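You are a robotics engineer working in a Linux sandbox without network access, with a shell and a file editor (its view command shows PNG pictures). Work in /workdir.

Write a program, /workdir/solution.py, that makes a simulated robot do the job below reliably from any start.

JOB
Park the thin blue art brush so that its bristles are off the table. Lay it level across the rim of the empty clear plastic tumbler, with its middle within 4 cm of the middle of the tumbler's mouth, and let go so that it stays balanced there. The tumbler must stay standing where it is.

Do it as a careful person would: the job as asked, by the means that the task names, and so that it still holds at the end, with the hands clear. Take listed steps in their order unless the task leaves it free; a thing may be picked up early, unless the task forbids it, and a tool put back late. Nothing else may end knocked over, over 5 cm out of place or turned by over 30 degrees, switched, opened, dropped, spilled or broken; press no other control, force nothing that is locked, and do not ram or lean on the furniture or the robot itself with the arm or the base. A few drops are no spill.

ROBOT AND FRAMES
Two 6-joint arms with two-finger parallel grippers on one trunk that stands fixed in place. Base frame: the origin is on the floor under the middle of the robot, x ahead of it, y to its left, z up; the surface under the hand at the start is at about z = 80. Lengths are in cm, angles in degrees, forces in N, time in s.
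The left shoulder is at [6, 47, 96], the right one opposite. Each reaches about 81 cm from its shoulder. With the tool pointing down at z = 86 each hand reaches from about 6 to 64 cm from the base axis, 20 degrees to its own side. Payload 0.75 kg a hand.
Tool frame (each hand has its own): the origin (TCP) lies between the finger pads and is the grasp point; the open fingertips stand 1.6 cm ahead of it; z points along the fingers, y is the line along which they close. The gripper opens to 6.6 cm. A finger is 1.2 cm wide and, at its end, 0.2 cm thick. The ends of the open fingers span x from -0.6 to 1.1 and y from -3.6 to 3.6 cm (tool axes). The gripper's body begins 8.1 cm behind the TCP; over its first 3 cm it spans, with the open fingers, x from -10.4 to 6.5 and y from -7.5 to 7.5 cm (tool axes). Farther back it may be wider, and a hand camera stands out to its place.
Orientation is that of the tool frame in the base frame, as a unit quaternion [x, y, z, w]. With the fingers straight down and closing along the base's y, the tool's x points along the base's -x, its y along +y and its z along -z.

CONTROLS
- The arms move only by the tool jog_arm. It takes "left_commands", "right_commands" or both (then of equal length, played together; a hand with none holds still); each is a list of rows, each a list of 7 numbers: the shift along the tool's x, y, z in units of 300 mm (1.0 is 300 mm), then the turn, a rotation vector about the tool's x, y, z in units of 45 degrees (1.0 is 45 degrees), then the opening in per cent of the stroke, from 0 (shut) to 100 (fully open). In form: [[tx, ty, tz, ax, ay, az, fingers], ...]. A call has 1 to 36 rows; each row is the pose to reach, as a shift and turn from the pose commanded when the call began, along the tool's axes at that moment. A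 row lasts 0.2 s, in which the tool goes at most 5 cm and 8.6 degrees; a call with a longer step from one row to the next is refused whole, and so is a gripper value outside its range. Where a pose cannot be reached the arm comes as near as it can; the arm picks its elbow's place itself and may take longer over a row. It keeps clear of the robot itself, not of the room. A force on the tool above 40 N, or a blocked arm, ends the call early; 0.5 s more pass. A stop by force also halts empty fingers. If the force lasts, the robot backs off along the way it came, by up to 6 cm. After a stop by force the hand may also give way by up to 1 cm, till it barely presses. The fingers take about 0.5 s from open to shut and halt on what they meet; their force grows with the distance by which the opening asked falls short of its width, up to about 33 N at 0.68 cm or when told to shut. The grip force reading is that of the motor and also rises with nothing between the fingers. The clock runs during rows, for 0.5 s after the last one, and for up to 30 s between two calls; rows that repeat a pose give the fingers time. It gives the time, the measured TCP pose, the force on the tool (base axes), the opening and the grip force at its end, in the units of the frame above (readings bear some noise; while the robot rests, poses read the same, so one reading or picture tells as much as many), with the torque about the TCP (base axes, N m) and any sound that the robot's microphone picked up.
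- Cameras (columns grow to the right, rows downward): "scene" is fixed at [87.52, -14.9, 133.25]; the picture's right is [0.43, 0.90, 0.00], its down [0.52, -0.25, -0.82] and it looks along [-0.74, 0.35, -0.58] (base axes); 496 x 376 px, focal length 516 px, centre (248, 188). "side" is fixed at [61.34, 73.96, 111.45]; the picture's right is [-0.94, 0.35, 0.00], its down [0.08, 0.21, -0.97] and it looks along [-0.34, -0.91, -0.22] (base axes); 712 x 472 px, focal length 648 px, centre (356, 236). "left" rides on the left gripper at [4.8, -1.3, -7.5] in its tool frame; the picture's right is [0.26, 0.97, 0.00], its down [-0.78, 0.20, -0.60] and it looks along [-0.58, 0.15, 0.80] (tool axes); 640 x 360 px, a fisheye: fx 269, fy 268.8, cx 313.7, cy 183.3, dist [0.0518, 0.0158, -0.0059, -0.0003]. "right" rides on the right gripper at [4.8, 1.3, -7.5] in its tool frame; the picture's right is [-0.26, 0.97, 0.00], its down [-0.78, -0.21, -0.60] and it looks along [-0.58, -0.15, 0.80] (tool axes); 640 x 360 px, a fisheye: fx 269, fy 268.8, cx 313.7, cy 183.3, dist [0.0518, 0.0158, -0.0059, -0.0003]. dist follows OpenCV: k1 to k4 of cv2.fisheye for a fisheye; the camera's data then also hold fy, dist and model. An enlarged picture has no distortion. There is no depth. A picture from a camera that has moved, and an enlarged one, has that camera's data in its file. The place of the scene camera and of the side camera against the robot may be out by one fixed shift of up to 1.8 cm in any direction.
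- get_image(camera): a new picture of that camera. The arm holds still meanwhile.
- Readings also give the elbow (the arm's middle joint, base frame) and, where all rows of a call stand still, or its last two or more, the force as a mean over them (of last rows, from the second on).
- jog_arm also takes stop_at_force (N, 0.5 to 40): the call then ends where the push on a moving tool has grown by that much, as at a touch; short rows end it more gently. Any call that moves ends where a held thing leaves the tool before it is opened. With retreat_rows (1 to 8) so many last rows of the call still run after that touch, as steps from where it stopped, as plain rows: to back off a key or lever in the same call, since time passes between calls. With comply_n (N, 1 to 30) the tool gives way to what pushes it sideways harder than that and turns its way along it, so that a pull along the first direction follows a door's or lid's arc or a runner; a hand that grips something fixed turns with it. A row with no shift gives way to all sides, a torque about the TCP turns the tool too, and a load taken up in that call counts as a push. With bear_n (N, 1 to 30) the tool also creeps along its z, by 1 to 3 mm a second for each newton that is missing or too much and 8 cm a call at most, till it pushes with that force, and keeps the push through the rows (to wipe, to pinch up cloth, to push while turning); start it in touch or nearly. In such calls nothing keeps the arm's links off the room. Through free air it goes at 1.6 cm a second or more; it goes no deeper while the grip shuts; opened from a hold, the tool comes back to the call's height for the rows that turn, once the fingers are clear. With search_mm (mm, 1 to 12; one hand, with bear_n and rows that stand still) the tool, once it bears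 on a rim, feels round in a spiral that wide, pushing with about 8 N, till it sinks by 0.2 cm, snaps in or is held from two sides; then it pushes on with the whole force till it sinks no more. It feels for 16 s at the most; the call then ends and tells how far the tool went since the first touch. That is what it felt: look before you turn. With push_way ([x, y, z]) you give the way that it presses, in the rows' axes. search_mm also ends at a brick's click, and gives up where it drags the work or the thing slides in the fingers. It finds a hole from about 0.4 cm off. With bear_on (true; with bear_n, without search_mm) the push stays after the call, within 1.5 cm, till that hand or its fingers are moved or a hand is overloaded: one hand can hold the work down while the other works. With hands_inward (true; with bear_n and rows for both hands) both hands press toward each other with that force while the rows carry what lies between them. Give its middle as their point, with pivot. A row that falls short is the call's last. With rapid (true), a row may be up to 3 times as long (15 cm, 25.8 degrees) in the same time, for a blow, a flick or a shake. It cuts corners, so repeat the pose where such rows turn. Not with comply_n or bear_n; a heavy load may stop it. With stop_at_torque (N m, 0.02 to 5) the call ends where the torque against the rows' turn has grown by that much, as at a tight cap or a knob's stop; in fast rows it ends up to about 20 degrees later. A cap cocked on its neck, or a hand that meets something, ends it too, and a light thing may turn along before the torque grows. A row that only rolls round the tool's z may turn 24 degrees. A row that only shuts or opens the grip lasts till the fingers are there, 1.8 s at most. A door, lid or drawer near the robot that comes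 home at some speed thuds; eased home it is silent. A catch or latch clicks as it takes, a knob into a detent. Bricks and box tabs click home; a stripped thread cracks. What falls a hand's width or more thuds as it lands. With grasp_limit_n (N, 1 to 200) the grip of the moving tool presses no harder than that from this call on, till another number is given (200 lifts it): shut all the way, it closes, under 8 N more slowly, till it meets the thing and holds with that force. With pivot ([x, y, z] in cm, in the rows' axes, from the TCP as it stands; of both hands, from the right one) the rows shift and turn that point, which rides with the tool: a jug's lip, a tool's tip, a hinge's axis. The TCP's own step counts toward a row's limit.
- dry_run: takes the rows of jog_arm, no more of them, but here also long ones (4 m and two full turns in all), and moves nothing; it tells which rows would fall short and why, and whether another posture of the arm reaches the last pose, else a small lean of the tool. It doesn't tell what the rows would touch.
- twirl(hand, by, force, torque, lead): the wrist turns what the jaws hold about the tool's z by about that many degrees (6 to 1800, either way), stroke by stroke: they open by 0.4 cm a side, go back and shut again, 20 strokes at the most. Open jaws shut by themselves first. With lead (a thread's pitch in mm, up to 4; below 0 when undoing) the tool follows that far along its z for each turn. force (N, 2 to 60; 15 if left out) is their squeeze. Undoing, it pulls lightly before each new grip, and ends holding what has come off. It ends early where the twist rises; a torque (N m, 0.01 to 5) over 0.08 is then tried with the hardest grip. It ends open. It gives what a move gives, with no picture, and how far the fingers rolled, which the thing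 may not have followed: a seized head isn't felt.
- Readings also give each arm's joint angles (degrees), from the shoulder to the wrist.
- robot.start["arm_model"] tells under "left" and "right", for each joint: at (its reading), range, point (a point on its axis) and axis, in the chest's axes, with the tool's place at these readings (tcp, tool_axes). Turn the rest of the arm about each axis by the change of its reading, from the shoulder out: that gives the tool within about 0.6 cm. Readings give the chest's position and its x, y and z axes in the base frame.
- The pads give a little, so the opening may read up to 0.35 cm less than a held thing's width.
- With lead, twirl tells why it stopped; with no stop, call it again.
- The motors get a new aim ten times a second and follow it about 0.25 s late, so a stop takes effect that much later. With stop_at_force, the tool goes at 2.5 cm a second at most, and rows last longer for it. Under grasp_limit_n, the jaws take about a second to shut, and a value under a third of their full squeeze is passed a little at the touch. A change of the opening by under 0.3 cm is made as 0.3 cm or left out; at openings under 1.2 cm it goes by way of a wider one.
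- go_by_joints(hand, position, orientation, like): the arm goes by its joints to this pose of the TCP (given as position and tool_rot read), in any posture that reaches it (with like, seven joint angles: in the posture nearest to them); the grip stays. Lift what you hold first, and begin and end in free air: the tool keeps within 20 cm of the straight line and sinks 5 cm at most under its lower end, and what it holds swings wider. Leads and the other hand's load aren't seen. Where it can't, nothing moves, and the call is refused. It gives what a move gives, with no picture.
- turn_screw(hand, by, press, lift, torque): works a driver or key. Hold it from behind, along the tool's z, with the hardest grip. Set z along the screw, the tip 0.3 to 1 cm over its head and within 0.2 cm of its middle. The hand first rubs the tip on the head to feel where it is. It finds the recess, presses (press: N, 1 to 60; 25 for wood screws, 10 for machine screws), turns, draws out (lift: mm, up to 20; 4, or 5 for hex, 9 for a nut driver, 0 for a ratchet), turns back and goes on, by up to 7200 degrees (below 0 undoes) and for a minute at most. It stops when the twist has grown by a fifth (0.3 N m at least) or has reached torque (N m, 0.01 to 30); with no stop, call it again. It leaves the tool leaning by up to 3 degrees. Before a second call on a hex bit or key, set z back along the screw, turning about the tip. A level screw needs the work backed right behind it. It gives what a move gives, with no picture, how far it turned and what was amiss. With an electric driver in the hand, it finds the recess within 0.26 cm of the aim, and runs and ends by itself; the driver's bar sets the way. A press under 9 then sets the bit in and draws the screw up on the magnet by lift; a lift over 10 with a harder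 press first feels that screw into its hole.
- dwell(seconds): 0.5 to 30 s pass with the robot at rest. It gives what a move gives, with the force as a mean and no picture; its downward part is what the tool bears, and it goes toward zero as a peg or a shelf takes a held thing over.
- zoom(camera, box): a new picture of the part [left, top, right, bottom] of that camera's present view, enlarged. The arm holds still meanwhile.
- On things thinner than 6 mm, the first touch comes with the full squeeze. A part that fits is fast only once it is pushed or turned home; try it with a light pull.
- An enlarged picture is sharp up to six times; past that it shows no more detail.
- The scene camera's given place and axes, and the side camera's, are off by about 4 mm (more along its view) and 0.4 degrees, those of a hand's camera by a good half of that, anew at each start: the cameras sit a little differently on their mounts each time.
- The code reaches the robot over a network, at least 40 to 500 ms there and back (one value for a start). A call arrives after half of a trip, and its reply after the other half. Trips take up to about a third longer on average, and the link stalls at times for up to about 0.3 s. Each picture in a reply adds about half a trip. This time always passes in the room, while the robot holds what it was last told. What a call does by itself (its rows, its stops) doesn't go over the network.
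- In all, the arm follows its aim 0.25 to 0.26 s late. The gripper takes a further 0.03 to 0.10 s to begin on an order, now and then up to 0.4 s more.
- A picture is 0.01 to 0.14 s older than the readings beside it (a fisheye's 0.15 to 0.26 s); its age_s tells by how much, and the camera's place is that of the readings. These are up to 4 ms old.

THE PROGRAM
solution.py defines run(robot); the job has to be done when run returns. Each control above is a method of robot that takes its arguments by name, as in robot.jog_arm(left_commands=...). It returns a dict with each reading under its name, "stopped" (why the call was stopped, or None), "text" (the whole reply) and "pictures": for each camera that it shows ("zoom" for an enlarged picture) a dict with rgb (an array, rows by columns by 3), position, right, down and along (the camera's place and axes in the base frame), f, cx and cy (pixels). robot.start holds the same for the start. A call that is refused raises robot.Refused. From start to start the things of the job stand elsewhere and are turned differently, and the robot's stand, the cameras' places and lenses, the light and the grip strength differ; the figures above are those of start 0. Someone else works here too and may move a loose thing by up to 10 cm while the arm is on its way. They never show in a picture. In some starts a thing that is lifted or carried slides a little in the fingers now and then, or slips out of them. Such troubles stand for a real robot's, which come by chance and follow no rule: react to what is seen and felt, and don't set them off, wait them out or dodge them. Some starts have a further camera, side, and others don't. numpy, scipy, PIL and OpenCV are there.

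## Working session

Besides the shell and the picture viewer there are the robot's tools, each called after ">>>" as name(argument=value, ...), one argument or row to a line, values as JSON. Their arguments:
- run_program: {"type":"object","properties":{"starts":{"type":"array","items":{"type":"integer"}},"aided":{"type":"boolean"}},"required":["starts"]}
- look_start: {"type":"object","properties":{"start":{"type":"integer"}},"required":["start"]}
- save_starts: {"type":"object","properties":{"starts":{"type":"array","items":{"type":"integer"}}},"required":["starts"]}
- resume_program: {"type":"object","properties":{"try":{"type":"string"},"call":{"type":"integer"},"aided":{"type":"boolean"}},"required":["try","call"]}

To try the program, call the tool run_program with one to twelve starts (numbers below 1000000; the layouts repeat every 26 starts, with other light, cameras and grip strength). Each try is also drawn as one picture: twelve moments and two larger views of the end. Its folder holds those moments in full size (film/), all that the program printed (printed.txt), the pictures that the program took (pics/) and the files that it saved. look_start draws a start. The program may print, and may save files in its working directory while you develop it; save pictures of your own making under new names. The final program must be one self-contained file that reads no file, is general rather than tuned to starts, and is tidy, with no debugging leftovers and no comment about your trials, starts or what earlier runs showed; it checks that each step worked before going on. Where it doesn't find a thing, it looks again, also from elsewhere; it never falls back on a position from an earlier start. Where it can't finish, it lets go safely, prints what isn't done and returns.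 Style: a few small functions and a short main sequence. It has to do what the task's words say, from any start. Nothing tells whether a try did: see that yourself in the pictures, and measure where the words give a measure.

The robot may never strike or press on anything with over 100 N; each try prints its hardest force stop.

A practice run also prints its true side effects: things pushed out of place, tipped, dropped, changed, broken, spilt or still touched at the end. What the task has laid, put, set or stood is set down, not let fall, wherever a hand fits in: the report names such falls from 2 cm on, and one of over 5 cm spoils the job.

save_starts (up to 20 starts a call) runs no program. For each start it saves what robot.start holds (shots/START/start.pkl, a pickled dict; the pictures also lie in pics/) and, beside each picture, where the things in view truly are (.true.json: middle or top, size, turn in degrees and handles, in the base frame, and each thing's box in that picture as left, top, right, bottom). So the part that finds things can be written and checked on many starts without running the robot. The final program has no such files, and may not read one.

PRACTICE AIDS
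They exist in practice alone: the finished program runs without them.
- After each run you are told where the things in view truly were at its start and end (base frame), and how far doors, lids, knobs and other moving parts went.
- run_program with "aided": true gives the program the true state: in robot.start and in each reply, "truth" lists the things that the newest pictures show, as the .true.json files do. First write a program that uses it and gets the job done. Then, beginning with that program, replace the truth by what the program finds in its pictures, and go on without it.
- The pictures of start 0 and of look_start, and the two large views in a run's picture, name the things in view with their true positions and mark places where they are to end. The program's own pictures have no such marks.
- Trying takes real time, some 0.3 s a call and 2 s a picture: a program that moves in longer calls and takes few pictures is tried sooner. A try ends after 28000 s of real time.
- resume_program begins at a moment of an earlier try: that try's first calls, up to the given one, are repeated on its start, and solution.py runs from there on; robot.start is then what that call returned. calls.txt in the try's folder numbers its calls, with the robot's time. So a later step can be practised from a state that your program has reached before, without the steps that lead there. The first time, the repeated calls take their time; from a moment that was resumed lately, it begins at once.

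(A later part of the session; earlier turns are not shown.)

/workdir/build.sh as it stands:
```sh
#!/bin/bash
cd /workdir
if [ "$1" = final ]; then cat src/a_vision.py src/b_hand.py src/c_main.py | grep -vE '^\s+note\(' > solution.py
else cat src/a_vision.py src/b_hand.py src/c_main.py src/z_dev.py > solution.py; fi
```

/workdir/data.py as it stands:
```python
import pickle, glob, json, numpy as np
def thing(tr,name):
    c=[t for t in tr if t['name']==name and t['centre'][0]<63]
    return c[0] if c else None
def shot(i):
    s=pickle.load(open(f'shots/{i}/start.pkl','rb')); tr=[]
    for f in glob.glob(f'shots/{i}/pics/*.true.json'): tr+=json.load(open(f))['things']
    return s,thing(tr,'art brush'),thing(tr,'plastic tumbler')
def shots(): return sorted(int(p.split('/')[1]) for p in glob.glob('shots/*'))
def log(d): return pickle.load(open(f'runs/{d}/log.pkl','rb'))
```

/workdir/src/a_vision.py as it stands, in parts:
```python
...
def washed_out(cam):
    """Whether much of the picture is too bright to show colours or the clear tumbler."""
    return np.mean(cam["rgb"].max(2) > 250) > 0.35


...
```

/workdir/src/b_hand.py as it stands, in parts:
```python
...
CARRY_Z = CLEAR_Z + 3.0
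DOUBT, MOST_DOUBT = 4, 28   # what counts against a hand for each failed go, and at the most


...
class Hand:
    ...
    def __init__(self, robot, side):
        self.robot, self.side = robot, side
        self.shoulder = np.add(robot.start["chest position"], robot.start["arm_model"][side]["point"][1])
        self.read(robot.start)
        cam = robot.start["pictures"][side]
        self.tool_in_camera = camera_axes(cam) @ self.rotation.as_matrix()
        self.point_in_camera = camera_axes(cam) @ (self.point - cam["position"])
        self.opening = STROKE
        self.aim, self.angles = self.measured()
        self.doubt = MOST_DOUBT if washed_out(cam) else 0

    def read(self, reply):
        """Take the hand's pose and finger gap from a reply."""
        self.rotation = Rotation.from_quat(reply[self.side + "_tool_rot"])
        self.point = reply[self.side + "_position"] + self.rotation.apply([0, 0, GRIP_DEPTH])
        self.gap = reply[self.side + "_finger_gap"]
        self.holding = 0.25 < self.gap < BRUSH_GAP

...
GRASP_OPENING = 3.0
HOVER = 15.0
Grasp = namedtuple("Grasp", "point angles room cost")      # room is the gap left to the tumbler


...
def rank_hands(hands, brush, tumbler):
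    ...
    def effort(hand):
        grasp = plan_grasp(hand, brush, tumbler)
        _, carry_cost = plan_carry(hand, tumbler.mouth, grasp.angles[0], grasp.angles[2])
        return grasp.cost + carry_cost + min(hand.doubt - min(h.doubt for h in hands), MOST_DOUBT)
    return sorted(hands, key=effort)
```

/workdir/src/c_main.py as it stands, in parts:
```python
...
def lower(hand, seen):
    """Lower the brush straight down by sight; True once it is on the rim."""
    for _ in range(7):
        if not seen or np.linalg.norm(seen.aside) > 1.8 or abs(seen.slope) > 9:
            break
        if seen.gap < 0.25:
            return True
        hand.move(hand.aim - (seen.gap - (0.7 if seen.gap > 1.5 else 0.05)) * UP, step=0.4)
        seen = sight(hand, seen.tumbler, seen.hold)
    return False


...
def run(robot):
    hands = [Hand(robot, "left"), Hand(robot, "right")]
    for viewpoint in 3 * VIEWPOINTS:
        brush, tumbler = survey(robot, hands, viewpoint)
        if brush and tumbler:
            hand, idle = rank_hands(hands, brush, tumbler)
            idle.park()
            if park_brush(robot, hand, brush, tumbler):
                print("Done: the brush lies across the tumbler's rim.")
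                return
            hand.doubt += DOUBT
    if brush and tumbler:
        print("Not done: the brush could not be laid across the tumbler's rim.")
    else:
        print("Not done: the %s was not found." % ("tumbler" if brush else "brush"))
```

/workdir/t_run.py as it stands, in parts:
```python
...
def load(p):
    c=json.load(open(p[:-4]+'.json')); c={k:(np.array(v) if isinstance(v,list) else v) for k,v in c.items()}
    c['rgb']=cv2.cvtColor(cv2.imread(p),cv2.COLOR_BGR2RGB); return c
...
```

>>> run_program(
  starts=[131,158,162,163,164,165,168,169,177,159,166,178],
  aided=true,
)

```text
start 131: the program ran to its end; ended at 91 s after 62 calls; force stops 0; side effects: none; picture: runs/025_start131/film.png
truly, at the start (base frame, cm): art brush middle [39.6, -12.9, 80.5], turned -153.0 degrees; plastic tumbler middle [47.5, 0.6, 83.6], turned -25.0 degrees; pink-tipped cup-g stirring stick middle [65.8, -1.1, 85.4], turned -12.0 degrees; orange-tipped cup-g stirring stick middle [68.4, 12.2, 85.6], turned 99.0 degrees; paint cup middle [67.1, 5.3, 83.7], turned -90.0 degrees; paint cup middle [68.1, 13.9, 83.7], turned -90.0 degrees; paint cup middle [67.3, -1.4, 83.7], turned -90.0 degrees; pink-tipped cup-p stirring stick middle [69.0, 22.8, 85.6], turned 132.0 degrees; paint cup middle [67.8, 24.0, 83.7], turned -90.0 degrees; pink-tipped cup-l stirring stick middle [68.2, -22.5, 85.6], turned -93.0 degrees; orange-tipped cup-a stirring stick middle [67.5, -31.1, 85.6], turned -108.0 degrees; orange-tipped cup-l stirring stick middle [66.6, -7.9, 85.4], turned -9.0 degrees; paint cup middle [68.1, -24.2, 83.7], turned -90.0 degrees; paint cup middle [67.0, -32.7, 83.7], turned -90.0 degrees; paint cup middle [68.2,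 -15.0, 83.7], turned -90.0 degrees; yellow-tipped cup-l stirring stick middle [69.4, -14.2, 85.4], turned -147.0 degrees
truly, at the end (base frame, cm): art brush middle [47.2, 0.1, 87.6], turned -114.0 degrees; plastic tumbler middle [47.3, 0.7, 83.6], turned -24.0 degrees
left Done: the brush lies across the tumbler's rim.

start 158: the program ran to its end; ended at 159 s after 106 calls; force stops 0; side effects: none; picture: runs/025_start158/film.png
truly, at the start (base frame, cm): art brush middle [34.5, 19.0, 80.5], turned 90.0 degrees; plastic tumbler middle [44.9, 9.3, 83.6], turned -147.0 degrees; paint cup middle [67.8, 29.1, 83.7], turned -90.0 degrees; yellow-tipped cup-p stirring stick middle [69.4, 34.9, 85.4], turned 36.0 degrees; pink-tipped cup-p stirring stick middle [69.0, 27.8, 85.6], turned 132.0 degrees; paint cup middle [70.6, 35.8, 83.7], turned -90.0 degrees; paint cup middle [69.7, 43.0, 83.7], turned -90.0 degrees; orange-tipped cup-g stirring stick middle [68.4, 17.3, 85.6], turned 99.0 degrees; paint cup middle [68.1, 18.9, 83.7], turned -90.0 degrees; orange-tipped cup-p stirring stick middle [71.0, 43.7, 85.4], turned -150.0 degrees; plastic tumbler middle [68.1, 51.0, 83.8], turned -90.0 degrees; paint cup middle [67.1, 10.3, 83.7], turned -90.0 degrees; pink-tipped cup-g stirring stick middle [65.8, 3.9, 85.4], turned -12.0 degrees; orange-tipped cup-l stirring stick middle [66.6, -2.9, 85.4], turned -9.0 degrees; paint cup middle [67.3, 3.6, 83.7], turned -90.0 degrees; paint cup middle [68.1, -3.1, 83.7], turned -90.0 degrees
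truly, at the end (base frame, cm): art brush middle [45.0, 6.7, 87.7], turned 104.0 degrees; plastic tumbler middle [44.6, 9.4, 83.6], turned -148.0 degrees
left right Done: the brush lies across the tumbler's rim.

start 162: the program ran to its end; ended at 73 s after 38 calls; force stops 0; side effects: none; picture: runs/025_start162/film.png
truly, at the start (base frame, cm): art brush middle [34.5, 5.7, 80.5], turned 55.0 degrees; plastic tumbler middle [52.4, 5.8, 83.6], turned 6.0 degrees; orange-tipped cup-l stirring stick middle [71.6, -2.9, 85.4], turned -9.0 degrees; pink-tipped cup-g stirring stick middle [70.8, 3.9, 85.4], turned -12.0 degrees; paint cup middle [73.2, -10.0, 83.7], turned -90.0 degrees; paint cup middle [73.1, -3.1, 83.7], turned -90.0 degrees; yellow-tipped cup-l stirring stick middle [74.4, -9.2, 85.4], turned -147.0 degrees; pink-tipped cup-l stirring stick middle [73.2, -17.5, 85.6], turned -93.0 degrees; paint cup middle [72.3, 3.6, 83.7], turned -90.0 degrees; paint cup middle [73.1, -19.2, 83.7], turned -90.0 degrees; paint cup middle [72.1, 10.3, 83.7], turned -90.0 degrees; orange-tipped cup-a stirring stick middle [72.5, -26.1, 85.6], turned -108.0 degrees
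truly, at the end (base frame, cm): art brush middle [52.8, 5.8, 87.7], turned 118.0 degrees; plastic tumbler middle [52.3, 5.8, 83.6], turned 6.0 degrees
right Done: the brush lies across the tumbler's rim.

start 163: the program ran to its end; ended at 138 s after 64 calls; force stops 0; side effects: none; picture: runs/025_start163/film.png
truly, at the start (base frame, cm): art brush middle [32.3, 9.5, 80.5], turned -112.0 degrees; plastic tumbler middle [45.5, 11.5, 83.6], turned -98.0 degrees; orange-tipped cup-l stirring stick middle [66.6, -2.9, 85.4], turned -9.0 degrees; pink-tipped cup-g stirring stick middle [65.8, 3.9, 85.4], turned -12.0 degrees; paint cup middle [68.1, -3.1, 83.7], turned -90.0 degrees; paint cup middle [68.2, -10.0, 83.7], turned -90.0 degrees; orange-tipped cup-g stirring stick middle [68.4, 17.2, 85.6], turned 99.0 degrees
truly, at the end (base frame, cm): art brush middle [45.4, 11.3, 87.7], turned -57.0 degrees; plastic tumbler middle [45.5, 11.5, 83.6], turned -98.0 degrees
right right Done: the brush lies across the tumbler's rim.

start 164: the program ran to its end; ended at 86 s after 37 calls; force stops 0; side effects: none; picture: runs/025_start164/film.png
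truly, at the start (base frame, cm): art brush middle [42.4, 0.5, 80.5], turned 119.0 degrees; plastic tumbler middle [54.0, 5.0, 83.6], turned -90.0 degrees; pink-tipped cup-l stirring stick middle [73.2, -17.5, 85.6], turned -93.0 degrees; orange-tipped cup-a stirring stick middle [72.5, -26.1, 85.6], turned -108.0 degrees; paint cup middle [73.1, -19.2, 83.7], turned -90.0 degrees; orange-tipped cup-l stirring stick middle [71.6, -2.9, 85.4], turned -9.0 degrees; paint cup middle [73.2, -10.0, 83.7], turned -90.0 degrees; paint cup middle [72.0, -27.7, 83.7], turned -90.0 degrees; orange-tipped cup-g stirring stick middle [73.4, 17.2, 85.6], turned 99.0 degrees; pink-tipped cup-g stirring stick middle [70.8, 3.9, 85.4], turned -12.0 degrees; paint cup middle [72.1, 10.3, 83.7], turned -90.0 degrees; yellow-tipped cup-l stirring stick middle [74.4, -9.2, 85.4], turned -147.0 degrees; paint cup middle [73.1, 18.9, 83.7], turned -90.0 degrees; paint cup middle [73.1, -3.2, 83.7], turned -90.0 degrees; pink-tipped cup-p stirring stick middle [74.0, 27.8, 85.6], turned 132.0 degrees; paint cup middle [72.8, 29.0, 83.7], turned -90.0 degrees
truly, at the end (base frame, cm): art brush middle [54.2, 4.9, 87.7], turned 120.0 degrees; plastic tumbler middle [54.0, 5.0, 83.6], turned -90.0 degrees
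right Done: the brush lies across the tumbler's rim.

start 165: the program ran to its end; ended at 78 s after 43 calls; force stops 0; side effects: none; picture: runs/025_start165/film.png
truly, at the start (base frame, cm): art brush middle [43.4, -14.3, 80.5], turned -176.0 degrees; plastic tumbler middle [53.6, -1.8, 83.6], turned 165.0 degrees; orange-tipped cup-g stirring stick middle [73.4, 7.2, 85.6], turned 99.0 degrees; paint cup middle [73.1, 8.9, 83.7], turned -90.0 degrees; paint cup middle [72.1, 0.3, 83.7], turned -90.0 degrees; orange-tipped cup-l stirring stick middle [71.6, -12.9, 85.4], turned -9.0 degrees; pink-tipped cup-g stirring stick middle [70.8, -6.1, 85.4], turned -12.0 degrees; pink-tipped cup-l stirring stick middle [73.2, -27.5, 85.6], turned -93.0 degrees; paint cup middle [72.8, 19.0, 83.7], turned -90.0 degrees; pink-tipped cup-p stirring stick middle [74.0, 17.8, 85.6], turned 132.0 degrees; paint cup middle [73.2, -20.0, 83.7], turned -90.0 degrees; paint cup middle [73.1, -29.2, 83.7], turned -90.0 degrees; yellow-tipped cup-l stirring stick middle [74.4, -19.2, 85.4], turned -147.0 degrees; orange-tipped cup-a stirring stick middle [72.5, -36.1, 85.6], turned -108.0 degrees; paint cup middle [73.1, -13.2, 83.7], turned -90.0 degrees; paint cup middle [72.3, -6.4, 83.7], turned -90.0 degrees
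truly, at the end (base frame, cm): art brush middle [54.5, -1.6, 87.6], turned -178.0 degrees; plastic tumbler middle [53.6, -1.8, 83.6], turned 165.0 degrees
left Done: the brush lies across the tumbler's rim.

start 168: the program ran to its end; ended at 91 s after 44 calls; force stops 0; side effects: none; picture: runs/025_start168/film.png
truly, at the start (base frame, cm): art brush middle [33.3, 10.3, 80.5], turned 79.0 degrees; plastic tumbler middle [44.7, 10.5, 83.6], turned 31.0 degrees; yellow-tipped cup-p stirring stick middle [69.4, 29.9, 85.4], turned 36.0 degrees; paint cup middle [67.8, 24.0, 83.7], turned -90.0 degrees; pink-tipped cup-p stirring stick middle [69.0, 22.8, 85.6], turned 132.0 degrees; paint cup middle [70.6, 30.8, 83.7], turned -90.0 degrees; paint cup middle [69.7, 38.0, 83.7], turned -90.0 degrees; orange-tipped cup-p stirring stick middle [71.0, 38.7, 85.4], turned -150.0 degrees; plastic tumbler middle [68.1, 46.0, 83.8], turned -90.0 degrees; pink-tipped cup-g stirring stick middle [65.8, -1.1, 85.4], turned -12.0 degrees; orange-tipped cup-l stirring stick middle [66.6, -7.9, 85.4], turned -9.0 degrees; paint cup middle [68.1, 13.9, 83.7], turned -90.0 degrees; paint cup middle [67.3, -1.4, 83.7], turned -90.0 degrees; paint cup middle [68.1, -8.1, 83.7], turned -90.0 degrees; paint cup middle [68.2, -15.0, 83.7], turned -90.0 degrees; yellow-tipped cup-l stirring stick middle [69.4, -14.2, 85.4], turned -147.0 degrees
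truly, at the end (base frame, cm): art brush middle [45.6, 9.5, 87.7], turned 111.0 degrees; plastic tumbler middle [44.7, 10.5, 83.6], turned 31.0 degrees
right Done: the brush lies across the tumbler's rim.

start 169: the program ran to its end; ended at 74 s after 39 calls; force stops 0; side effects: none; picture: runs/025_start169/film.png
truly, at the start (base frame, cm): art brush middle [33.1, 2.4, 80.5], turned 121.0 degrees; plastic tumbler middle [47.3, 7.7, 83.6], turned -163.0 degrees; pink-tipped cup-g stirring stick middle [65.8, -1.1, 85.4], turned -12.0 degrees; orange-tipped cup-l stirring stick middle [66.6, -7.9, 85.4], turned -9.0 degrees; paint cup middle [67.3, -1.4, 83.7], turned -90.0 degrees; paint cup middle [68.1, -8.1, 83.7], turned -90.0 degrees; paint cup middle [68.2, -15.0, 83.7], turned -90.0 degrees; yellow-tipped cup-l stirring stick middle [69.4, -14.2, 85.4], turned -147.0 degrees; paint cup middle [67.1, 5.3, 83.7], turned -90.0 degrees; pink-tipped cup-p stirring stick middle [69.0, 22.8, 85.6], turned 132.0 degrees; yellow-tipped cup-p stirring stick middle [69.4, 29.9, 85.4], turned 36.0 degrees; paint cup middle [67.8, 24.1, 83.7], turned -90.0 degrees; pink-tipped cup-l stirring stick middle [68.2, -22.5, 85.6], turned -93.0 degrees; paint cup middle [68.1, -24.2, 83.7], turned -90.0 degrees; paint cup middle [70.6, 30.8, 83.7], turned -90.0 degrees; orange-tipped cup-g stirring stick middle [68.4, 12.3, 85.6], turned 99.0 degrees
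truly, at the end (base frame, cm): art brush middle [47.9, 6.8, 87.7], turned 140.0 degrees; plastic tumbler middle [47.3, 7.3, 83.6], turned -163.0 degrees
right Done: the brush lies across the tumbler's rim.

start 177: the program ran to its end; ended at 69 s after 37 calls; force stops 0; side effects: none; picture: runs/025_start177/film.png
truly, at the start (base frame, cm): art brush middle [33.8, 0.8, 80.5], turned -67.0 degrees; plastic tumbler middle [45.2, 12.8, 83.6], turned -169.0 degrees; yellow-tipped cup-p stirring stick middle [69.4, 29.9, 85.4], turned 36.0 degrees; paint cup middle [69.7, 38.0, 83.7], turned -90.0 degrees; orange-tipped cup-p stirring stick middle [71.0, 38.7, 85.4], turned -150.0 degrees; plastic tumbler middle [68.1, 46.0, 83.8], turned -90.0 degrees; paint cup middle [67.8, 24.1, 83.7], turned -90.0 degrees; paint cup middle [70.6, 30.8, 83.7], turned -90.0 degrees; pink-tipped cup-p stirring stick middle [69.0, 22.8, 85.6], turned 132.0 degrees; orange-tipped cup-l stirring stick middle [66.6, -7.9, 85.4], turned -9.0 degrees; paint cup middle [68.1, 13.9, 83.7], turned -90.0 degrees; orange-tipped cup-g stirring stick middle [68.4, 12.3, 85.6], turned 99.0 degrees; pink-tipped cup-g stirring stick middle [65.8, -1.1, 85.4], turned -12.0 degrees; paper cup middle [78.1, 34.4, 83.1], turned -70.0 degrees; plastic tumbler middle [77.4, 45.3, 83.8], turned -90.0 degrees; teal-tipped stirring stick middle [78.4, 46.5, 84.8], turned -129.0 degrees
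truly, at the end (base frame, cm): art brush middle [45.6, 11.8, 87.6], turned -20.0 degrees; plastic tumbler middle [44.9, 12.1, 83.6], turned -162.0 degrees
right Done: the brush lies across the tumbler's rim.

start 159: the program ran to its end; ended at 80 s after 38 calls; force stops 0; side effects: none; picture: runs/025_start159/film.png
truly, at the start (base frame, cm): art brush middle [34.8, -8.7, 80.5], turned 82.0 degrees; plastic tumbler middle [47.3, -7.7, 83.6], turned -162.0 degrees; orange-tipped cup-a stirring stick middle [67.5, -31.1, 85.6], turned -108.0 degrees; pink-tipped cup-l stirring stick middle [68.2, -22.5, 85.6], turned -93.0 degrees; paint cup middle [67.0, -32.7, 83.7], turned -90.0 degrees; paint cup middle [68.1, -24.2, 83.7], turned -90.0 degrees; yellow-tipped cup-a stirring stick middle [68.5, -39.8, 85.6], turned -114.0 degrees; paint cup middle [67.8, -41.3, 83.7], turned -90.0 degrees; paint cup middle [68.2, -15.0, 83.7], turned -90.0 degrees; yellow-tipped cup-l stirring stick middle [69.4, -14.2, 85.4], turned -147.0 degrees; orange-tipped cup-l stirring stick middle [66.6, -7.9, 85.4], turned -9.0 degrees; pink-tipped cup-a stirring stick middle [68.6, -47.6, 85.4], turned -168.0 degrees; paint cup middle [67.2, -47.9, 83.7], turned -90.0 degrees; paint cup middle [68.1, -8.1, 83.7], turned -90.0 degrees; pink-tipped cup-g stirring stick middle [65.8, -1.1, 85.4], turned -12.0 degrees
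truly, at the end (base frame, cm): art brush middle [47.5, -8.0, 87.7], turned 70.0 degrees; plastic tumbler middle [47.3, -7.7, 83.6], turned -162.0 degrees
left Done: the brush lies across the tumbler's rim.

start 166: the program ran to its end; ended at 98 s after 57 calls; force stops 0; side effects: none; picture: runs/025_start166/film.png
truly, at the start (base frame, cm): art brush middle [35.3, -13.3, 80.5], turned 56.0 degrees; plastic tumbler middle [49.0, -5.0, 83.6], turned -90.0 degrees; pink-tipped cup-l stirring stick middle [68.2, -27.5, 85.6], turned -93.0 degrees; orange-tipped cup-l stirring stick middle [66.6, -12.9, 85.4], turned -9.0 degrees; paint cup middle [68.2, -20.0, 83.7], turned -90.0 degrees; paint cup middle [68.1, -29.2, 83.7], turned -90.0 degrees; orange-tipped cup-a stirring stick middle [67.5, -36.1, 85.6], turned -108.0 degrees; yellow-tipped cup-l stirring stick middle [69.4, -19.2, 85.4], turned -147.0 degrees; pink-tipped cup-g stirring stick middle [65.8, -6.1, 85.4], turned -12.0 degrees; paint cup middle [68.1, -13.1, 83.7], turned -90.0 degrees; paint cup middle [67.0, -37.7, 83.7], turned -90.0 degrees; paint cup middle [67.3, -6.4, 83.7], turned -90.0 degrees; yellow-tipped cup-a stirring stick middle [68.4, -44.8, 85.6], turned -114.0 degrees
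truly, at the end (base frame, cm): art brush middle [49.4, -5.3, 87.7], turned 65.0 degrees; plastic tumbler middle [48.8, -4.8, 83.6], turned -90.0 degrees
left Done: the brush lies across the tumbler's rim.

start 178: the program ran to its end; ended at 119 s after 54 calls; force stops 0; side effects: none; picture: runs/025_start178/film.png
truly, at the start (base frame, cm): art brush middle [36.7, 10.2, 80.5], turned 116.0 degrees; plastic tumbler middle [49.3, -2.1, 83.6], turned -1.0 degrees; pink-tipped cup-g stirring stick middle [65.8, -1.1, 85.4], turned -12.0 degrees; orange-tipped cup-l stirring stick middle [66.6, -7.9, 85.4], turned -9.0 degrees; paint cup middle [67.3, -1.4, 83.7], turned -90.0 degrees; paint cup middle [68.1, -8.1, 83.7], turned -90.0 degrees; paint cup middle [67.1, 5.3, 83.7], turned -90.0 degrees
truly, at the end (base frame, cm): art brush middle [49.7, -2.2, 87.7], turned -143.0 degrees; plastic tumbler middle [49.3, -2.1, 83.6], turned -1.0 degrees
left left Done: the brush lies across the tumbler's rim.
```

```bash
cd /workdir && python3 rep.py 025 | cut -c1-200; for s in 131 177; do echo == $s; sed -n '/# closed/,/# opened/p' runs/025_start$s/out.txt | grep -vE "img (scene|side)" | sed -E 's/# lay \(\[[^]]*\] \[[^]]*\]/lay T/; s/pla \[/T[/; s/ j7.*//' | cut -c1-115 | head -60; done
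```

```text
025_start131 off 0.6 z 87.6 Tmove 0.2 t90 surv 1 high 1 grasp 1 carry 2 lay 14 rests 2 G 30 -5 C 22 -5,18 -10 Tmin 0.57 | left Done: the brush lies acro
025_start158 off 2.7 z 87.7 Tmove 0.3 t159 surv 2 high 2 grasp 2 carry 3 lay 27 rests 2 G 0 0,-30 -25 C -32 -25,-27 -29,-26 -29 Tmin 0.43 | left right Done: the brush lie stopped in row 9 (left hand):
025_start159 off 0.4 z 87.7 Tmove 0.0 t80 surv 1 high 1 grasp 1 carry 1 lay 5 rests 2 G -5 15 C -36 15 Tmin 0.64 | left Done: the brush lies acro
025_start162 off 0.5 z 87.7 Tmove 0.1 t73 surv 1 high 1 grasp 1 carry 1 lay 4 rests 2 G 0 -10 C -44 -10 Tmin 0.61 | right Done: the brush lies acr
025_start163 off 0.2 z 87.7 Tmove 0.0 t137 surv 2 high 2 grasp 2 carry 1 lay 7 rests 2 G -5 15,10 10 C 42 10 Tmin 0.53 | right right Done: the brush li
025_start164 off 0.2 z 87.7 Tmove 0.0 t85 surv 2 high 1 grasp 1 carry 1 lay 4 rests 2 G -5 -10 C -44 -10 Tmin 0.54 | right Done: the brush lies acr
025_start165 off 0.9 z 87.6 Tmove 0.0 t77 surv 1 high 1 grasp 1 carry 1 lay 6 rests 2 G 30 25 C 30 25 Tmin 0.57 | left Done: the brush lies acro
025_start166 off 0.8 z 87.7 Tmove 0.3 t98 surv 1 high 1 grasp 1 carry 2 lay 13 rests 2 G -20 15 C -34 15,-32 12 Tmin 0.60 | left Done: the brush lies acro
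025_start168 off 1.3 z 87.7 Tmove 0.0 t90 surv 1 high 1 grasp 1 carry 1 lay 8 rests 2 G -5 -20 C -39 -20 Tmin 0.59 | right Done: the brush lies acr
025_start169 off 0.8 z 87.7 Tmove 0.4 t74 surv 1 high 1 grasp 1 carry 1 lay 5 rests 2 G 0 0 C -39 0 Tmin 0.66 | right Done: the brush lies acr
025_start177 off 0.8 z 87.6 Tmove 0.8 t68 surv 1 high 1 grasp 1 carry 1 lay 4 rests 2 G 0 0 C 45 -0 Tmin 0.70 | right Done: the brush lies acr
025_start178 off 0.4 z 87.7 Tmove 0.0 t119 surv 2 high 2 grasp 2 carry 1 lay 4 rests 2 G 0 0,0 0 C 30 0 Tmin 0.58 | left left Done: the brush lies
== 131
  # closed (0.10 5.00) (1.78 4.88) 0.81
l t40.0 n9 [37.2, -12.27, 91.52] gap 0.8 F[16.3, -29.2, -0.7]
l t40.7 n1 [37.11, -12.07, 92.1] gap 0.8 F[-0.9, 2.9, -7.0]
l t41.5 n1 [37.11, -12.09, 92.75] gap 0.8 F[0.7, -2.4, -7.0]
  # carry [-137.43 22.50 -5.00] (1.78 4.88 0.81)
l t42.7 n3 [36.72, -11.43, 95.45] gap 0.8 F[0.2, -0.8, -8.5]
l t44.4 n6 [48.34, 0.78, 97.48] gap 0.8 F[-9.9, 11.3, -6.8]
l t45.6 n3 [48.37, 0.88, 93.57] gap 0.8 F[21.4, -22.4, 2.9]
  img left art [50.5, 1.6, 91.9] y-143.0 z[91.3, 92.4] T[47.5, 0.6, 83.6] y-25.0 z[80.0, 87.3]
  lay T 0.62) 5.11 [2.48 1.28 -0.23] -5.07 (1.85 4.38) 0.73
l t47.5 n4 [46.18, -0.04, 91.76] gap 0.8 F[21.4, -21.5, 1.6]
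  img left art [48.2, 0.5, 89.8] y-146.0 z[88.3, 91.3] T[47.5, 0.6, 83.6] y-25.0 z[80.0, 87.3]
  lay T 0.61) 2.64 [0.46 0.32 -0.04] 0.46 (1.89 4.88) 0.74
l t49.8 n5 [46.12, -0.1, 90.47] gap 0.8 F[15.3, -15.9, 1.2]
  img left art [48.2, 0.4, 88.5] y-146.0 z[87.0, 90.0] T[47.5, 0.6, 83.6] y-25.0 z[80.0, 87.3]
  lay T 0.59) 1.41 [0.24 0.17 -0.02] 0.65 (1.85 4.38) 0.74
l t52.0 n4 [46.08, -0.03, 89.48] gap 0.8 F[13.4, -14.2, 2.1]
  img left art [48.1, 0.4, 87.6] y-146.0 z[86.8, 88.5] T[47.4, 0.6, 83.6] y-25.0 z[80.0, 87.2]
  lay T 0.61) 0.38 [0.15 0.14 -0.02] -0.77 (2.01 4.88) 0.70
l t53.5 n1 [46.12, -0.08, 89.5] gap 0.8 F[10.9, -11.4, 2.3]
  img left art [48.1, 0.4, 87.7] y-146.0 z[86.9, 88.5] T[47.4, 0.6, 83.6] y-25.0 z[80.0, 87.3]
  lay T 0.64) 0.37 [0.25 0.08 -0.02] -0.42 (2.03 5.25) 0.72
l t55.1 n1 [46.13, -0.13, 89.5] gap 0.8 F[2.7, -3.6, 2.3]
  img left art [48.1, 0.3, 87.7] y-146.0 z[87.0, 88.4] T[47.4, 0.5, 83.6] y-25.0 z[80.0, 87.3]
  lay T 0.63) 0.37 [0.30 0.04 -0.02] -0.30 (1.97 6.25) 0.72
l t56.6 n1 [46.21, -0.21, 89.52] gap 0.8 F[0.8, -1.9, 2.9]
  img left art [48.2, 0.3, 87.7] y-146.0 z[87.0, 88.5] T[47.4, 0.5, 83.6] y-25.0 z[80.0, 87.3]
  lay T 0.62) 0.36 [0.37 0.00 -0.02] 0.29 (1.99 5.88) 0.71
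l t58.3 n1 [46.23, -0.25, 89.31] gap 0.8 F[8.1, -8.1, 3.2]
  img left art [48.2, 0.2, 87.6] y-145.0 z[87.0, 88.1] T[47.4, 0.5, 83.6] y-25.0 z[80.0, 87.2]
  lay T 0.62) 0.33 [0.40 -0.09 -0.02] -0.12 (1.93 6.50) 0.72
l t59.9 n1 [46.2, -0.31, 89.28] gap 0.82 F[5.7, -4.9, 3.7]
  img left art [48.1, 0.1, 87.5] y-145.0 z[87.0, 88.1] T[47.4, 0.5, 83.6] y-24.0 z[79.9, 87.2]
  lay T 0.61) 0.24 [0.38 -0.12 -0.02] -0.09 (1.97 6.88) 0.72
l t62.3 n5 [45.97, -0.13, 92.89] gap 0.82 F[-1.0, 0.3, -7.6]
  img left art [48.0, 0.5, 91.1] y-144.0 z[90.6, 91.7] T[47.4, 0.6, 83.6] y-24.0 z[80.0, 87.3]
  # carry [-113.73 18.00 -10.08] (1.78 4.88 0.81)
l t64.1 n3 [46.05, -0.22, 96.4] gap 0.82 F[-3.9, 3.6, -7.6]
l t65.5 n4 [46.86, 0.64, 98.53] gap 0.82 F[-18.8, 22.9, -7.7]
l t66.7 n3 [46.86, 0.55, 94.91] gap 0.82 F[11.9, -11.6, 3.9]
  img left art [48.4, 2.0, 93.3] y-120.0 z[92.7, 93.9] T[47.4, 0.6, 83.6] y-24.0 z[80.0, 87.3]
  lay T 0.69) 6.38 [0.49 1.39 -0.11] -0.04 (1.80 8.62) 0.93
l t68.7 n4 [46.46, -0.81, 93.17] gap 0.82 F[0.5, 0.6, 3.8]
  img left art [48.0, 0.5, 91.6] y-120.0 z[91.0, 92.3] T[47.4, 0.6, 83.6] y-24.0 z[80.0, 87.3]
  lay T 0.63) 4.54 [0.26 0.16 -0.02] 1.24 (1.78 8.62) 0.95
l t70.5 n2 [46.24, -1.22, 91.95] gap 0.82 F[3.4, -3.3, 5.3]
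  img left art [47.7, 0.2, 90.5] y-120.0 z[90.0, 90.9] T[47.4, 0.6, 83.6] y-24.0 z[80.0, 87.3]
  lay T 0.62) 3.30 [-0.04 -0.39 0.02] -0.40 (1.84 8.38) 0.93
l t73.2 n7 [46.17, -1.1, 89.31] gap 0.82 F[1.1, -1.7, 5.7]
  img left art [47.6, 0.2, 87.9] y-120.0 z[87.4, 88.3] T[47.4, 0.6, 83.6] y-24.0 z[80.0, 87.3]
  lay T 0.57) 0.58 [-0.14 -0.33 0.02] 0.57 (1.87 8.38) 0.92
l t74.8 n2 [46.2, -1.14, 88.86] gap 0.82 F[3.9, -3.7, 7.0]
  img left art [47.7, 0.1, 87.4] y-120.0 z[86.8, 88.0] T[47.4, 0.7, 83.5] y-24.0 z[79.9, 87.2]
  lay T 0.59) 0.20 [-0.12 -0.54 0.04] -0.51 (1.82 7.88) 0.92
l t78.0 n9 [46.1, -1.1, 88.31] gap 3.63 F[4.5, -6.9, 4.5]
  img left art [47.4, 0.1, 87.6] y-117.0 z[86.9, 88.4] T[47.3, 0.7, 83.6] y-24.0 z[80.0, 87.3]
  # opened 12
== 177
  # closed (0.69 0.00) (0.63 -2.50) 0.94
r t38.4 n10 [34.5, 0.09, 92.04] gap 0.75 F[-0.4, -0.1, -8.0]
r t39.1 n1 [34.5, 0.15, 92.88] gap 0.75 F[-2.6, -2.6, -8.4]
  # carry [-33.23 45.00 -0.00] (0.63 -2.50 0.94)
r t40.3 n3 [34.43, 0.07, 96.14] gap 0.75 F[-3.3, -6.7, -9.2]
r t42.9 n10 [44.3, 12.16, 98.17] gap 0.75 F[-3.4, -3.0, 4.2]
r t44.0 n3 [44.42, 12.25, 95.35] gap 0.75 F[1.5, 4.4, 6.3]
  img right art [44.6, 12.7, 94.6] y-37.0 z[93.6, 95.6] T[45.2, 12.8, 83.6] y-169.0 z[80.0, 87.3]
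  lay T 0.70) 7.23 [-0.38 -0.34 -0.02] -2.44 (0.69 -2.50) 0.97
r t46.1 n4 [45.07, 12.39, 91.31] gap 0.75 F[-1.5, -4.1, 5.1]
  img right art [45.4, 12.8, 90.4] y-39.0 z[89.8, 91.1] T[45.2, 12.8, 83.6] y-169.0 z[80.0, 87.3]
  lay T 0.77) 2.85 [0.40 -0.30 0.04] -0.83 (0.67 -2.37) 0.96
r t48.6 n6 [45.14, 12.54, 89.24] gap 0.75 F[2.4, 4.4, 6.2]
  img right art [45.5, 12.9, 88.4] y-39.0 z[87.8, 89.0] T[45.2, 12.8, 83.6] y-169.0 z[80.0, 87.3]
  lay T 0.73) 0.74 [0.51 -0.08 0.04] -0.28 (0.69 -2.50) 0.97
r t50.3 n2 [45.12, 12.53, 88.55] gap 0.75 F[1.4, 2.2, 5.7]
  img right art [45.5, 13.0, 87.7] y-39.0 z[87.1, 88.4] T[45.2, 12.8, 83.6] y-169.0 z[80.0, 87.3]
  lay T 0.72) -0.01 [0.53 -0.07 0.04] -0.27 (0.70 -2.50) 0.97
r t53.3 n9 [45.14, 12.55, 88.46] gap 3.65 F[-2.2, -3.8, 2.9]
  img right art [45.5, 10.7, 87.8] y-23.0 z[86.9, 88.7] T[45.0, 12.1, 83.8] y-164.0 z[79.9, 87.6]
  # opened 12
```

```bash
cd /workdir && grep -n "stopped" runs/025_start158/out.txt | cut -c1-260; grep -B7 -A7 "stopped" runs/025_start158/out.txt | sed -E 's/ j7.*//' | cut -c1-130; echo ...; grep -B14 -A1 "# opened" runs/025_start158/out.txt | tail -16 | sed -E 's/# lay \(\[[^]]*\] \[[^]]*\]/lay T/; s/pla \[/T[/; s/ j7.*//' | cut -c1-120
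cat > t_gap.py <<'E'
import glob,re,pickle,numpy as np
from data import thing
for d in sorted(glob.glob('runs/0*_start*')):
    if int(d[5:8]) not in (16,17,23,24,25): continue
    L=pickle.load(open(d+'/log.pkl','rb')); o=[]
    for n,k,r in L:
        if n=='get_image' and k['camera'] in('left','right'): last=r
        if n=='note' and k=='carry': o.append('|')
        if n=='note' and k=='lay':
            b=thing(last['truth'],'art brush'); m=re.search(r'\) ([-\d.]+) \[',r)
            if b and float(m.group(1))<1.0: o.append('%s/%.1f'%(m.group(1),b['centre'][2]-87.7))
    if len(o)>4: print(d[5:],' '.join(o))
E
python3 t_gap.py
```

```text
24:l t39.9 n10 [33.48, 19.14, 91.36] gap 0.0 F[0.4, 0.8, 0.2] j7 141.5  stopped in row 9 (left hand): the held thing left the tool; the commanded pose is now the  
  img left art [34.5, 19.0, 80.5] y90.0 z[80.0, 81.0] pla [44.9, 9.3, 83.6] y-147.0 z[80.0, 87.3]
  # down ([34.08 18.84 80.45] [-0.10 0.99 0.00] 5.56) [-0.08 -0.01 0.00]
l t33.2 n4 [33.78, 18.58, 81.56] gap 1.67 F[1.7, -4.2, 16.4]
l t35.0 n6 [33.76, 18.58, 81.57] gap 1.63 F[0.8, -4.1, 11.5]
l t36.8 n4 [33.8, 18.6, 81.57] gap 0.7 F[-8.8, 5.3, 6.3]
  img left art [33.9, 19.0, 80.5] y88.0 z[79.9, 81.1] pla [44.9, 9.3, 83.6] y-147.0 z[80.0, 87.3]
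  # closed (0.23 0.00) (-0.70 0.00) 0.65
l t39.9 n10 [33.48, 19.14, 91.36] gap 0.0 F[0.4, 0.8, 0.2]
l t41.1 n3 [33.25, 19.31, 93.27] gap 0.0 F[-0.9, 0.5, -10.1]
l t44.4 n13 [24.11, 39.7, 105.16] gap 6.59 F[9.9, -6.1, 4.5]
  img scene art [33.2, 17.8, 80.5] y90.0 z[79.7, 81.2] pla [44.9, 9.3, 83.6] y-147.0 z[80.0, 87.3]
  # survey ([33.20 18.40 80.45] [0.00 1.00 0.00] 9.79) ([45.16 9.94 87.11] [0.00 0.00 1.00] 0.90)
r t53.4 n18 [29.82, 11.19, 94.35] gap 6.59 F[-9.3, -27.2, -5.1]
  img right art [33.2, 17.8, 80.5] y90.0 z[79.7, 81.2] pla [44.9, 9.3, 83.6] y-147.0 z[80.0, 87.3]
  # high ([32.20 21.60 80.45] [0.00 1.00 0.00] 11.34) ([44.05 10.91 87.12] [0.01 -0.06 1.00] 0.84)
...
r t135.5 n3 [44.84, 6.74, 90.99] gap 0.68 F[6.7, 8.6, 5.0]
  img right art [45.4, 7.3, 88.8] y103.0 z[88.0, 89.7] T[44.6, 9.4, 83.6] y-147.0 z[80.0, 87.3]
  lay T 0.69) 1.41 [0.08 0.09 0.01] 1.05 (-3.36 32.87) 0.19
r t137.8 n4 [44.92, 6.76, 90.2] gap 0.68 F[4.4, 5.0, 6.4]
  img right art [45.5, 7.3, 88.0] y103.0 z[87.2, 88.8] T[44.6, 9.4, 83.6] y-147.0 z[80.0, 87.3]
  lay T 0.67) 0.66 [0.17 0.13 0.01] 1.35 (-3.36 36.87) 0.19
r t139.7 n2 [44.9, 6.72, 89.7] gap 0.7 F[4.3, 5.1, 7.0]
  img right art [45.5, 7.3, 87.6] y103.0 z[86.7, 88.5] T[44.6, 9.4, 83.6] y-147.0 z[79.9, 87.2]
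  lay T 0.61) 0.25 [0.15 0.10 0.01] 0.98 (-3.36 37.62) 0.19
r t141.4 n1 [44.99, 6.7, 89.53] gap 0.67 F[-5.0, -5.3, 3.5]
  img right art [45.5, 7.3, 87.5] y103.0 z[86.6, 88.3] T[44.6, 9.5, 83.5] y-147.0 z[79.9, 87.2]
  lay T 0.59) 0.14 [0.21 -0.02 0.00] 0.78 (-3.36 36.62) 0.20
r t144.8 n9 [45.12, 6.62, 89.3] gap 3.55 F[-3.2, -4.9, 2.3]
  img right art [44.9, 6.3, 87.7] y103.0 z[86.3, 89.1] T[44.5, 9.1, 83.9] y-148.0 z[79.6, 88.2]
  # opened 12
r t146.6 n5 [44.89, 6.33, 92.6] gap 3.55 F[-1.7, -3.3, -9.2]
016_start62 | 0.79/0.6 0.91/0.7 0.33/0.0 0.22/-0.1
017_start70 | 0.84/1.1 0.66/0.9 0.32/0.7 0.25/0.6 0.24/0.6
017_start72 | 0.55/0.5 0.44/0.4 0.30/0.1 0.12/-0.1
017_start87 | 0.96/1.1 0.61/0.7 0.43/0.5 0.23/0.3
023_start136 | 0.89/0.6 0.28/0.0 0.28/0.0 0.29/0.0 0.39/-0.3
023_start171 | 0.50/0.5 0.33/0.4 0.27/0.3 0.15/0.1
023_start174 | 0.52/0.7 0.42/0.6 0.41/0.6 0.32/0.5 0.30/0.3 -0.00/0.2
023_start192 | 0.99/1.0 0.41/0.4 0.27/0.2 0.21/0.2
024_start120 | | | | 0.58/0.9 0.29/0.6 0.07/0.3
024_start121 | | | | 0.56/0.6 0.02/0.1
024_start122 | | | | 0.83/1.1 0.36/0.6 -0.15/0.0
024_start123 | | | | 0.79/1.0 -0.03/0.2
024_start132 | | | | 0.12/0.1
024_start136 | 0.85/0.8 | 0.37/0.3 0.30/0.1 0.10/-0.3
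025_start131 | 0.38/-0.1 0.37/0.0 0.37/0.0 0.36/0.0 0.33/-0.1 0.24/-0.2 | 0.58/0.2 0.20/-0.3
025_start158 | 0.89/0.7 0.58/0.3 0.55/0.2 0.28/-0.1 0.25/-0.2 0.23/-0.2 | 0.85/0.5 0.93/0.6 0.70/0.3 0.36/-0.1 0.33/-0.2 0.23/-0.3 | 0.66/0.3 0.25/-0.1 0.14/-0.2
025_start163 | 0.73/0.3 0.38/-0.2 0.32/-0.3 0.25/-0.3 0.24/-0.4
025_start166 | 0.86/0.6 0.67/0.4 0.44/0.1 0.45/0.2 0.48/0.2 0.43/0.1 0.26/0.0 | 0.74/0.5 0.22/0.0
```

```bash
cd /workdir && python3 - <<'E'
def anysub(old,new):
    hits=[p for p in ('src/a_vision.py','src/b_hand.py','src/c_main.py') if old in open(p).read()]
    assert len(hits)==1,(old,hits)
    s=open(hits[0]).read(); assert s.count(old)==1,old
    open(hits[0],'w').write(s.replace(old,new))
anysub('''DOUBT, MOST_DOUBT = 4, 28   # what counts against a hand for each failed go, and at the most
''','')
anysub('''        self.doubt = MOST_DOUBT if washed_out(cam) else 0
''','''        self.failures = 3 if washed_out(cam) else 0      # such a camera counts as failed goes
''')
anysub('''HOVER = 15.0
''','''HOVER = 15.0
DOUBTS = (0, 2, 8, 26)      # the cost of a hand that has failed this many times more than the other
''')
anysub('''        return grasp.cost + carry_cost + min(hand.doubt - min(h.doubt for h in hands), MOST_DOUBT)
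''','''        more_failures = hand.failures - min(other.failures for other in hands)
        return grasp.cost + carry_cost + DOUBTS[min(more_failures, 3)]
''')
anysub('            hand.doubt += DOUBT\n','            hand.failures += 1\n')
anysub('''    """Lower the brush straight down by sight; True once it is on the rim."""
    for _ in range(7):
''','''    """Lower the brush straight down by sight; True once it is on the rim or hardly sinks any more."""
    for near_enough in np.linspace(0.2, 0.55, 8):
''')
anysub('        if seen.gap < 0.25:\n','        if seen.gap < near_enough:\n')
E
./build.sh final; awk 'length>120{print FILENAME": "FNR": "length}' solution.py; python3 -c "import solution"; rm -rf __pycache__; grep -nE "note|truth|pickle|open\(|doubt|DOUBT" solution.py; md5sum solution.py; sed -n '/^def sight/,$p' solution.py; python3 -c "print([(s,s%26) for s in range(2002,2028)])"
```

```text
406:DOUBTS = (0, 2, 8, 26)      # the cost of a hand that has failed this many times more than the other
468:    """The hands, with the one first that does the job with the least effort and doubt."""
473:        return grasp.cost + carry_cost + DOUBTS[min(more_failures, 3)]
c8311098495f3c06a218857ef243b359  solution.py
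def sight(hand, tumbler, hold):
    """How the held brush stands to the rim, by the hand's camera; None if either is lost."""
    cam = hand.look()
    tumbler = find_tumbler(cam, tumbler.mouth, (4, 4))
    seen = find_held_brush(cam, hand.point, hand.rotation, hold)
    if seen.score > HOLD_SEEN and (abs(seen.place - hold.place) > 1 or abs(seen.dip - hold.dip) > 9):
        hold = seen
    # Bristles that were in view and are gone have tipped down behind the fingers.
    tipped = hold.score > HOLD_SEEN and seen.score < hold.score / 2
    way = hand.rotation.apply(held_way(hold.dip))
    off = hand.point - np.clip(hold.place, -FINGER_ROOM, FINGER_ROOM) * way - tumbler.mouth
    height = off @ tumbler.axis
    if tipped or not hand.holding or tumbler.score < TUMBLER_SEEN or abs(hold.place) > FINGER_ROOM + OFF_CENTRE:
        return None
    return Sight(tumbler, hold, height - RESTING_HEIGHT, off - height * tumbler.axis,
                 np.degrees(np.arcsin(way @ tumbler.axis)))


def line_up(hand, seen):
    """Centre and level the brush a little above the rim; returns the last sight of it."""
    for _ in range(5):
        if not seen or (seen.gap < 4.5 and np.linalg.norm(seen.aside) < 0.7 and abs(seen.slope) < 3):
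            break
        hand.move(hand.aim - seen.aside - (seen.gap - 3.3) * UP, hand.angles + [0, 0, seen.slope], step=1)
        seen = sight(hand, seen.tumbler, seen.hold)
    return seen


def lower(hand, seen):
    """Lower the brush straight down by sight; True once it is on the rim or hardly sinks any more."""
    for near_enough in np.linspace(0.2, 0.55, 8):
        if not seen or np.linalg.norm(seen.aside) > 1.8 or abs(seen.slope) > 9:
            break
        if seen.gap < near_enough:
            return True
        hand.move(hand.aim - (seen.gap - (0.7 if seen.gap > 1.5 else 0.05)) * UP, step=0.4)
        seen = sight(hand, seen.tumbler, seen.hold)
    return False


def lay_down(robot, hand, hold, tumbler):
    """Carry the brush over and lower it; returns the tumbler and whether the brush is on its rim."""
    for _ in range(3):
        angles, _ = plan_carry(hand, tumbler.mouth, hand.angles[0], hand.angles[2])
        hand.carry(tumbler.mouth, angles)
        seen = line_up(hand, sight(hand, tumbler, hold))
        if lower(hand, seen):
            return seen.tumbler, True
        hand.rise()
        if not hand.holding:
            break
        tumbler = find_again(robot, hand.look(), tumbler) or tumbler
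    return tumbler, False


def put_back(hand, grasp):
    """Set the brush down where it was taken from."""
    hand.carry(grasp.point, grasp.angles)
    hand.move(grasp.point + 2 * UP, step=1.5)
    hand.touch_down()


def let_go(hand):
    """Open the fingers gently and rise straight up."""
    hand.grip(0.5, 0.8, 1.1, 1.4, 1.8, 2.4, 3.0, 3.6, 3.6)
    if hand.gap < GRASP_OPENING:
        hand.grip(3.6, 3.6)
    hand.rise()


def stays_on_rim(robot, hand, tumbler):
    """Take the hand away and check, from above and from the fixed cameras, that the brush is parked."""
    angles, _ = plan_carry(hand, tumbler.mouth, hand.angles[0], hand.angles[2])
    for back in (0, 4):
        hand.travel(tumbler.mouth + orientation(angles).apply([back, 0, -14]), angles, STROKE)
        from_above = rim_score(hand.look(), tumbler)
        hand.park()
        confirmed = any(rim_score(cam, tumbler) >= BRUSH_SEEN for cam in fixed_views(robot))
        if confirmed == (from_above >= BRUSH_SEEN):
            return confirmed
    return from_above >= BRUSH_SURE


# ---------------------------------------------------------------- the job

def park_brush(robot, hand, brush, tumbler):
    """One go at the whole job; True if the brush ends balanced on the rim."""
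    brush, tumbler = hover_over_brush(robot, hand, brush, tumbler)
    grasp = plan_grasp(hand, brush, tumbler) if brush else None
    hold = pick_up(hand, brush, grasp, tumbler) if grasp and grasp.room > 0 else None
    if not hold:
        hand.park()
        return False
    tumbler, resting = lay_down(robot, hand, hold, tumbler)
    if hand.holding and not resting:
        put_back(hand, grasp)
    let_go(hand)
    return stays_on_rim(robot, hand, tumbler)


def run(robot):
    hands = [Hand(robot, "left"), Hand(robot, "right")]
    for viewpoint in 3 * VIEWPOINTS:
        brush, tumbler = survey(robot, hands, viewpoint)
        if brush and tumbler:
            hand, idle = rank_hands(hands, brush, tumbler)
            idle.park()
            if park_brush(robot, hand, brush, tumbler):
                print("Done: the brush lies across the tumbler's rim.")
                return
            hand.failures += 1
    if brush and tumbler:
        print("Not done: the brush could not be laid across the tumbler's rim.")
    else:
        print("Not done: the %s was not found." % ("tumbler" if brush else "brush"))
[(2002, 0), (2003, 1), (2004, 2), (2005, 3), (2006, 4), (2007, 5), (2008, 6), (2009, 7), (2010, 8), (2011, 9), (2012, 10), (2013, 11), (2014, 12), (2015, 13), (2016, 14), (2017, 15), (2018, 16), (2019, 17), (2020, 18), (2021, 19), (2022, 20), (2023, 21), (2024, 22), (2025, 23), (2026, 24), (2027, 25)]
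```

```bash
cd /workdir && sed -i 's/True once it is on the rim or hardly sinks any more\./True once it is on the rim, to within some millimetres./' src/c_main.py && ./build.sh final && python3 -c "import solution" && rm -rf __pycache__ && awk 'length>120' solution.py && md5sum solution.py && cp solution.py final_candidate.py
```

```text
a961dbddbd3abf7166b773588370bdf8  solution.py
```

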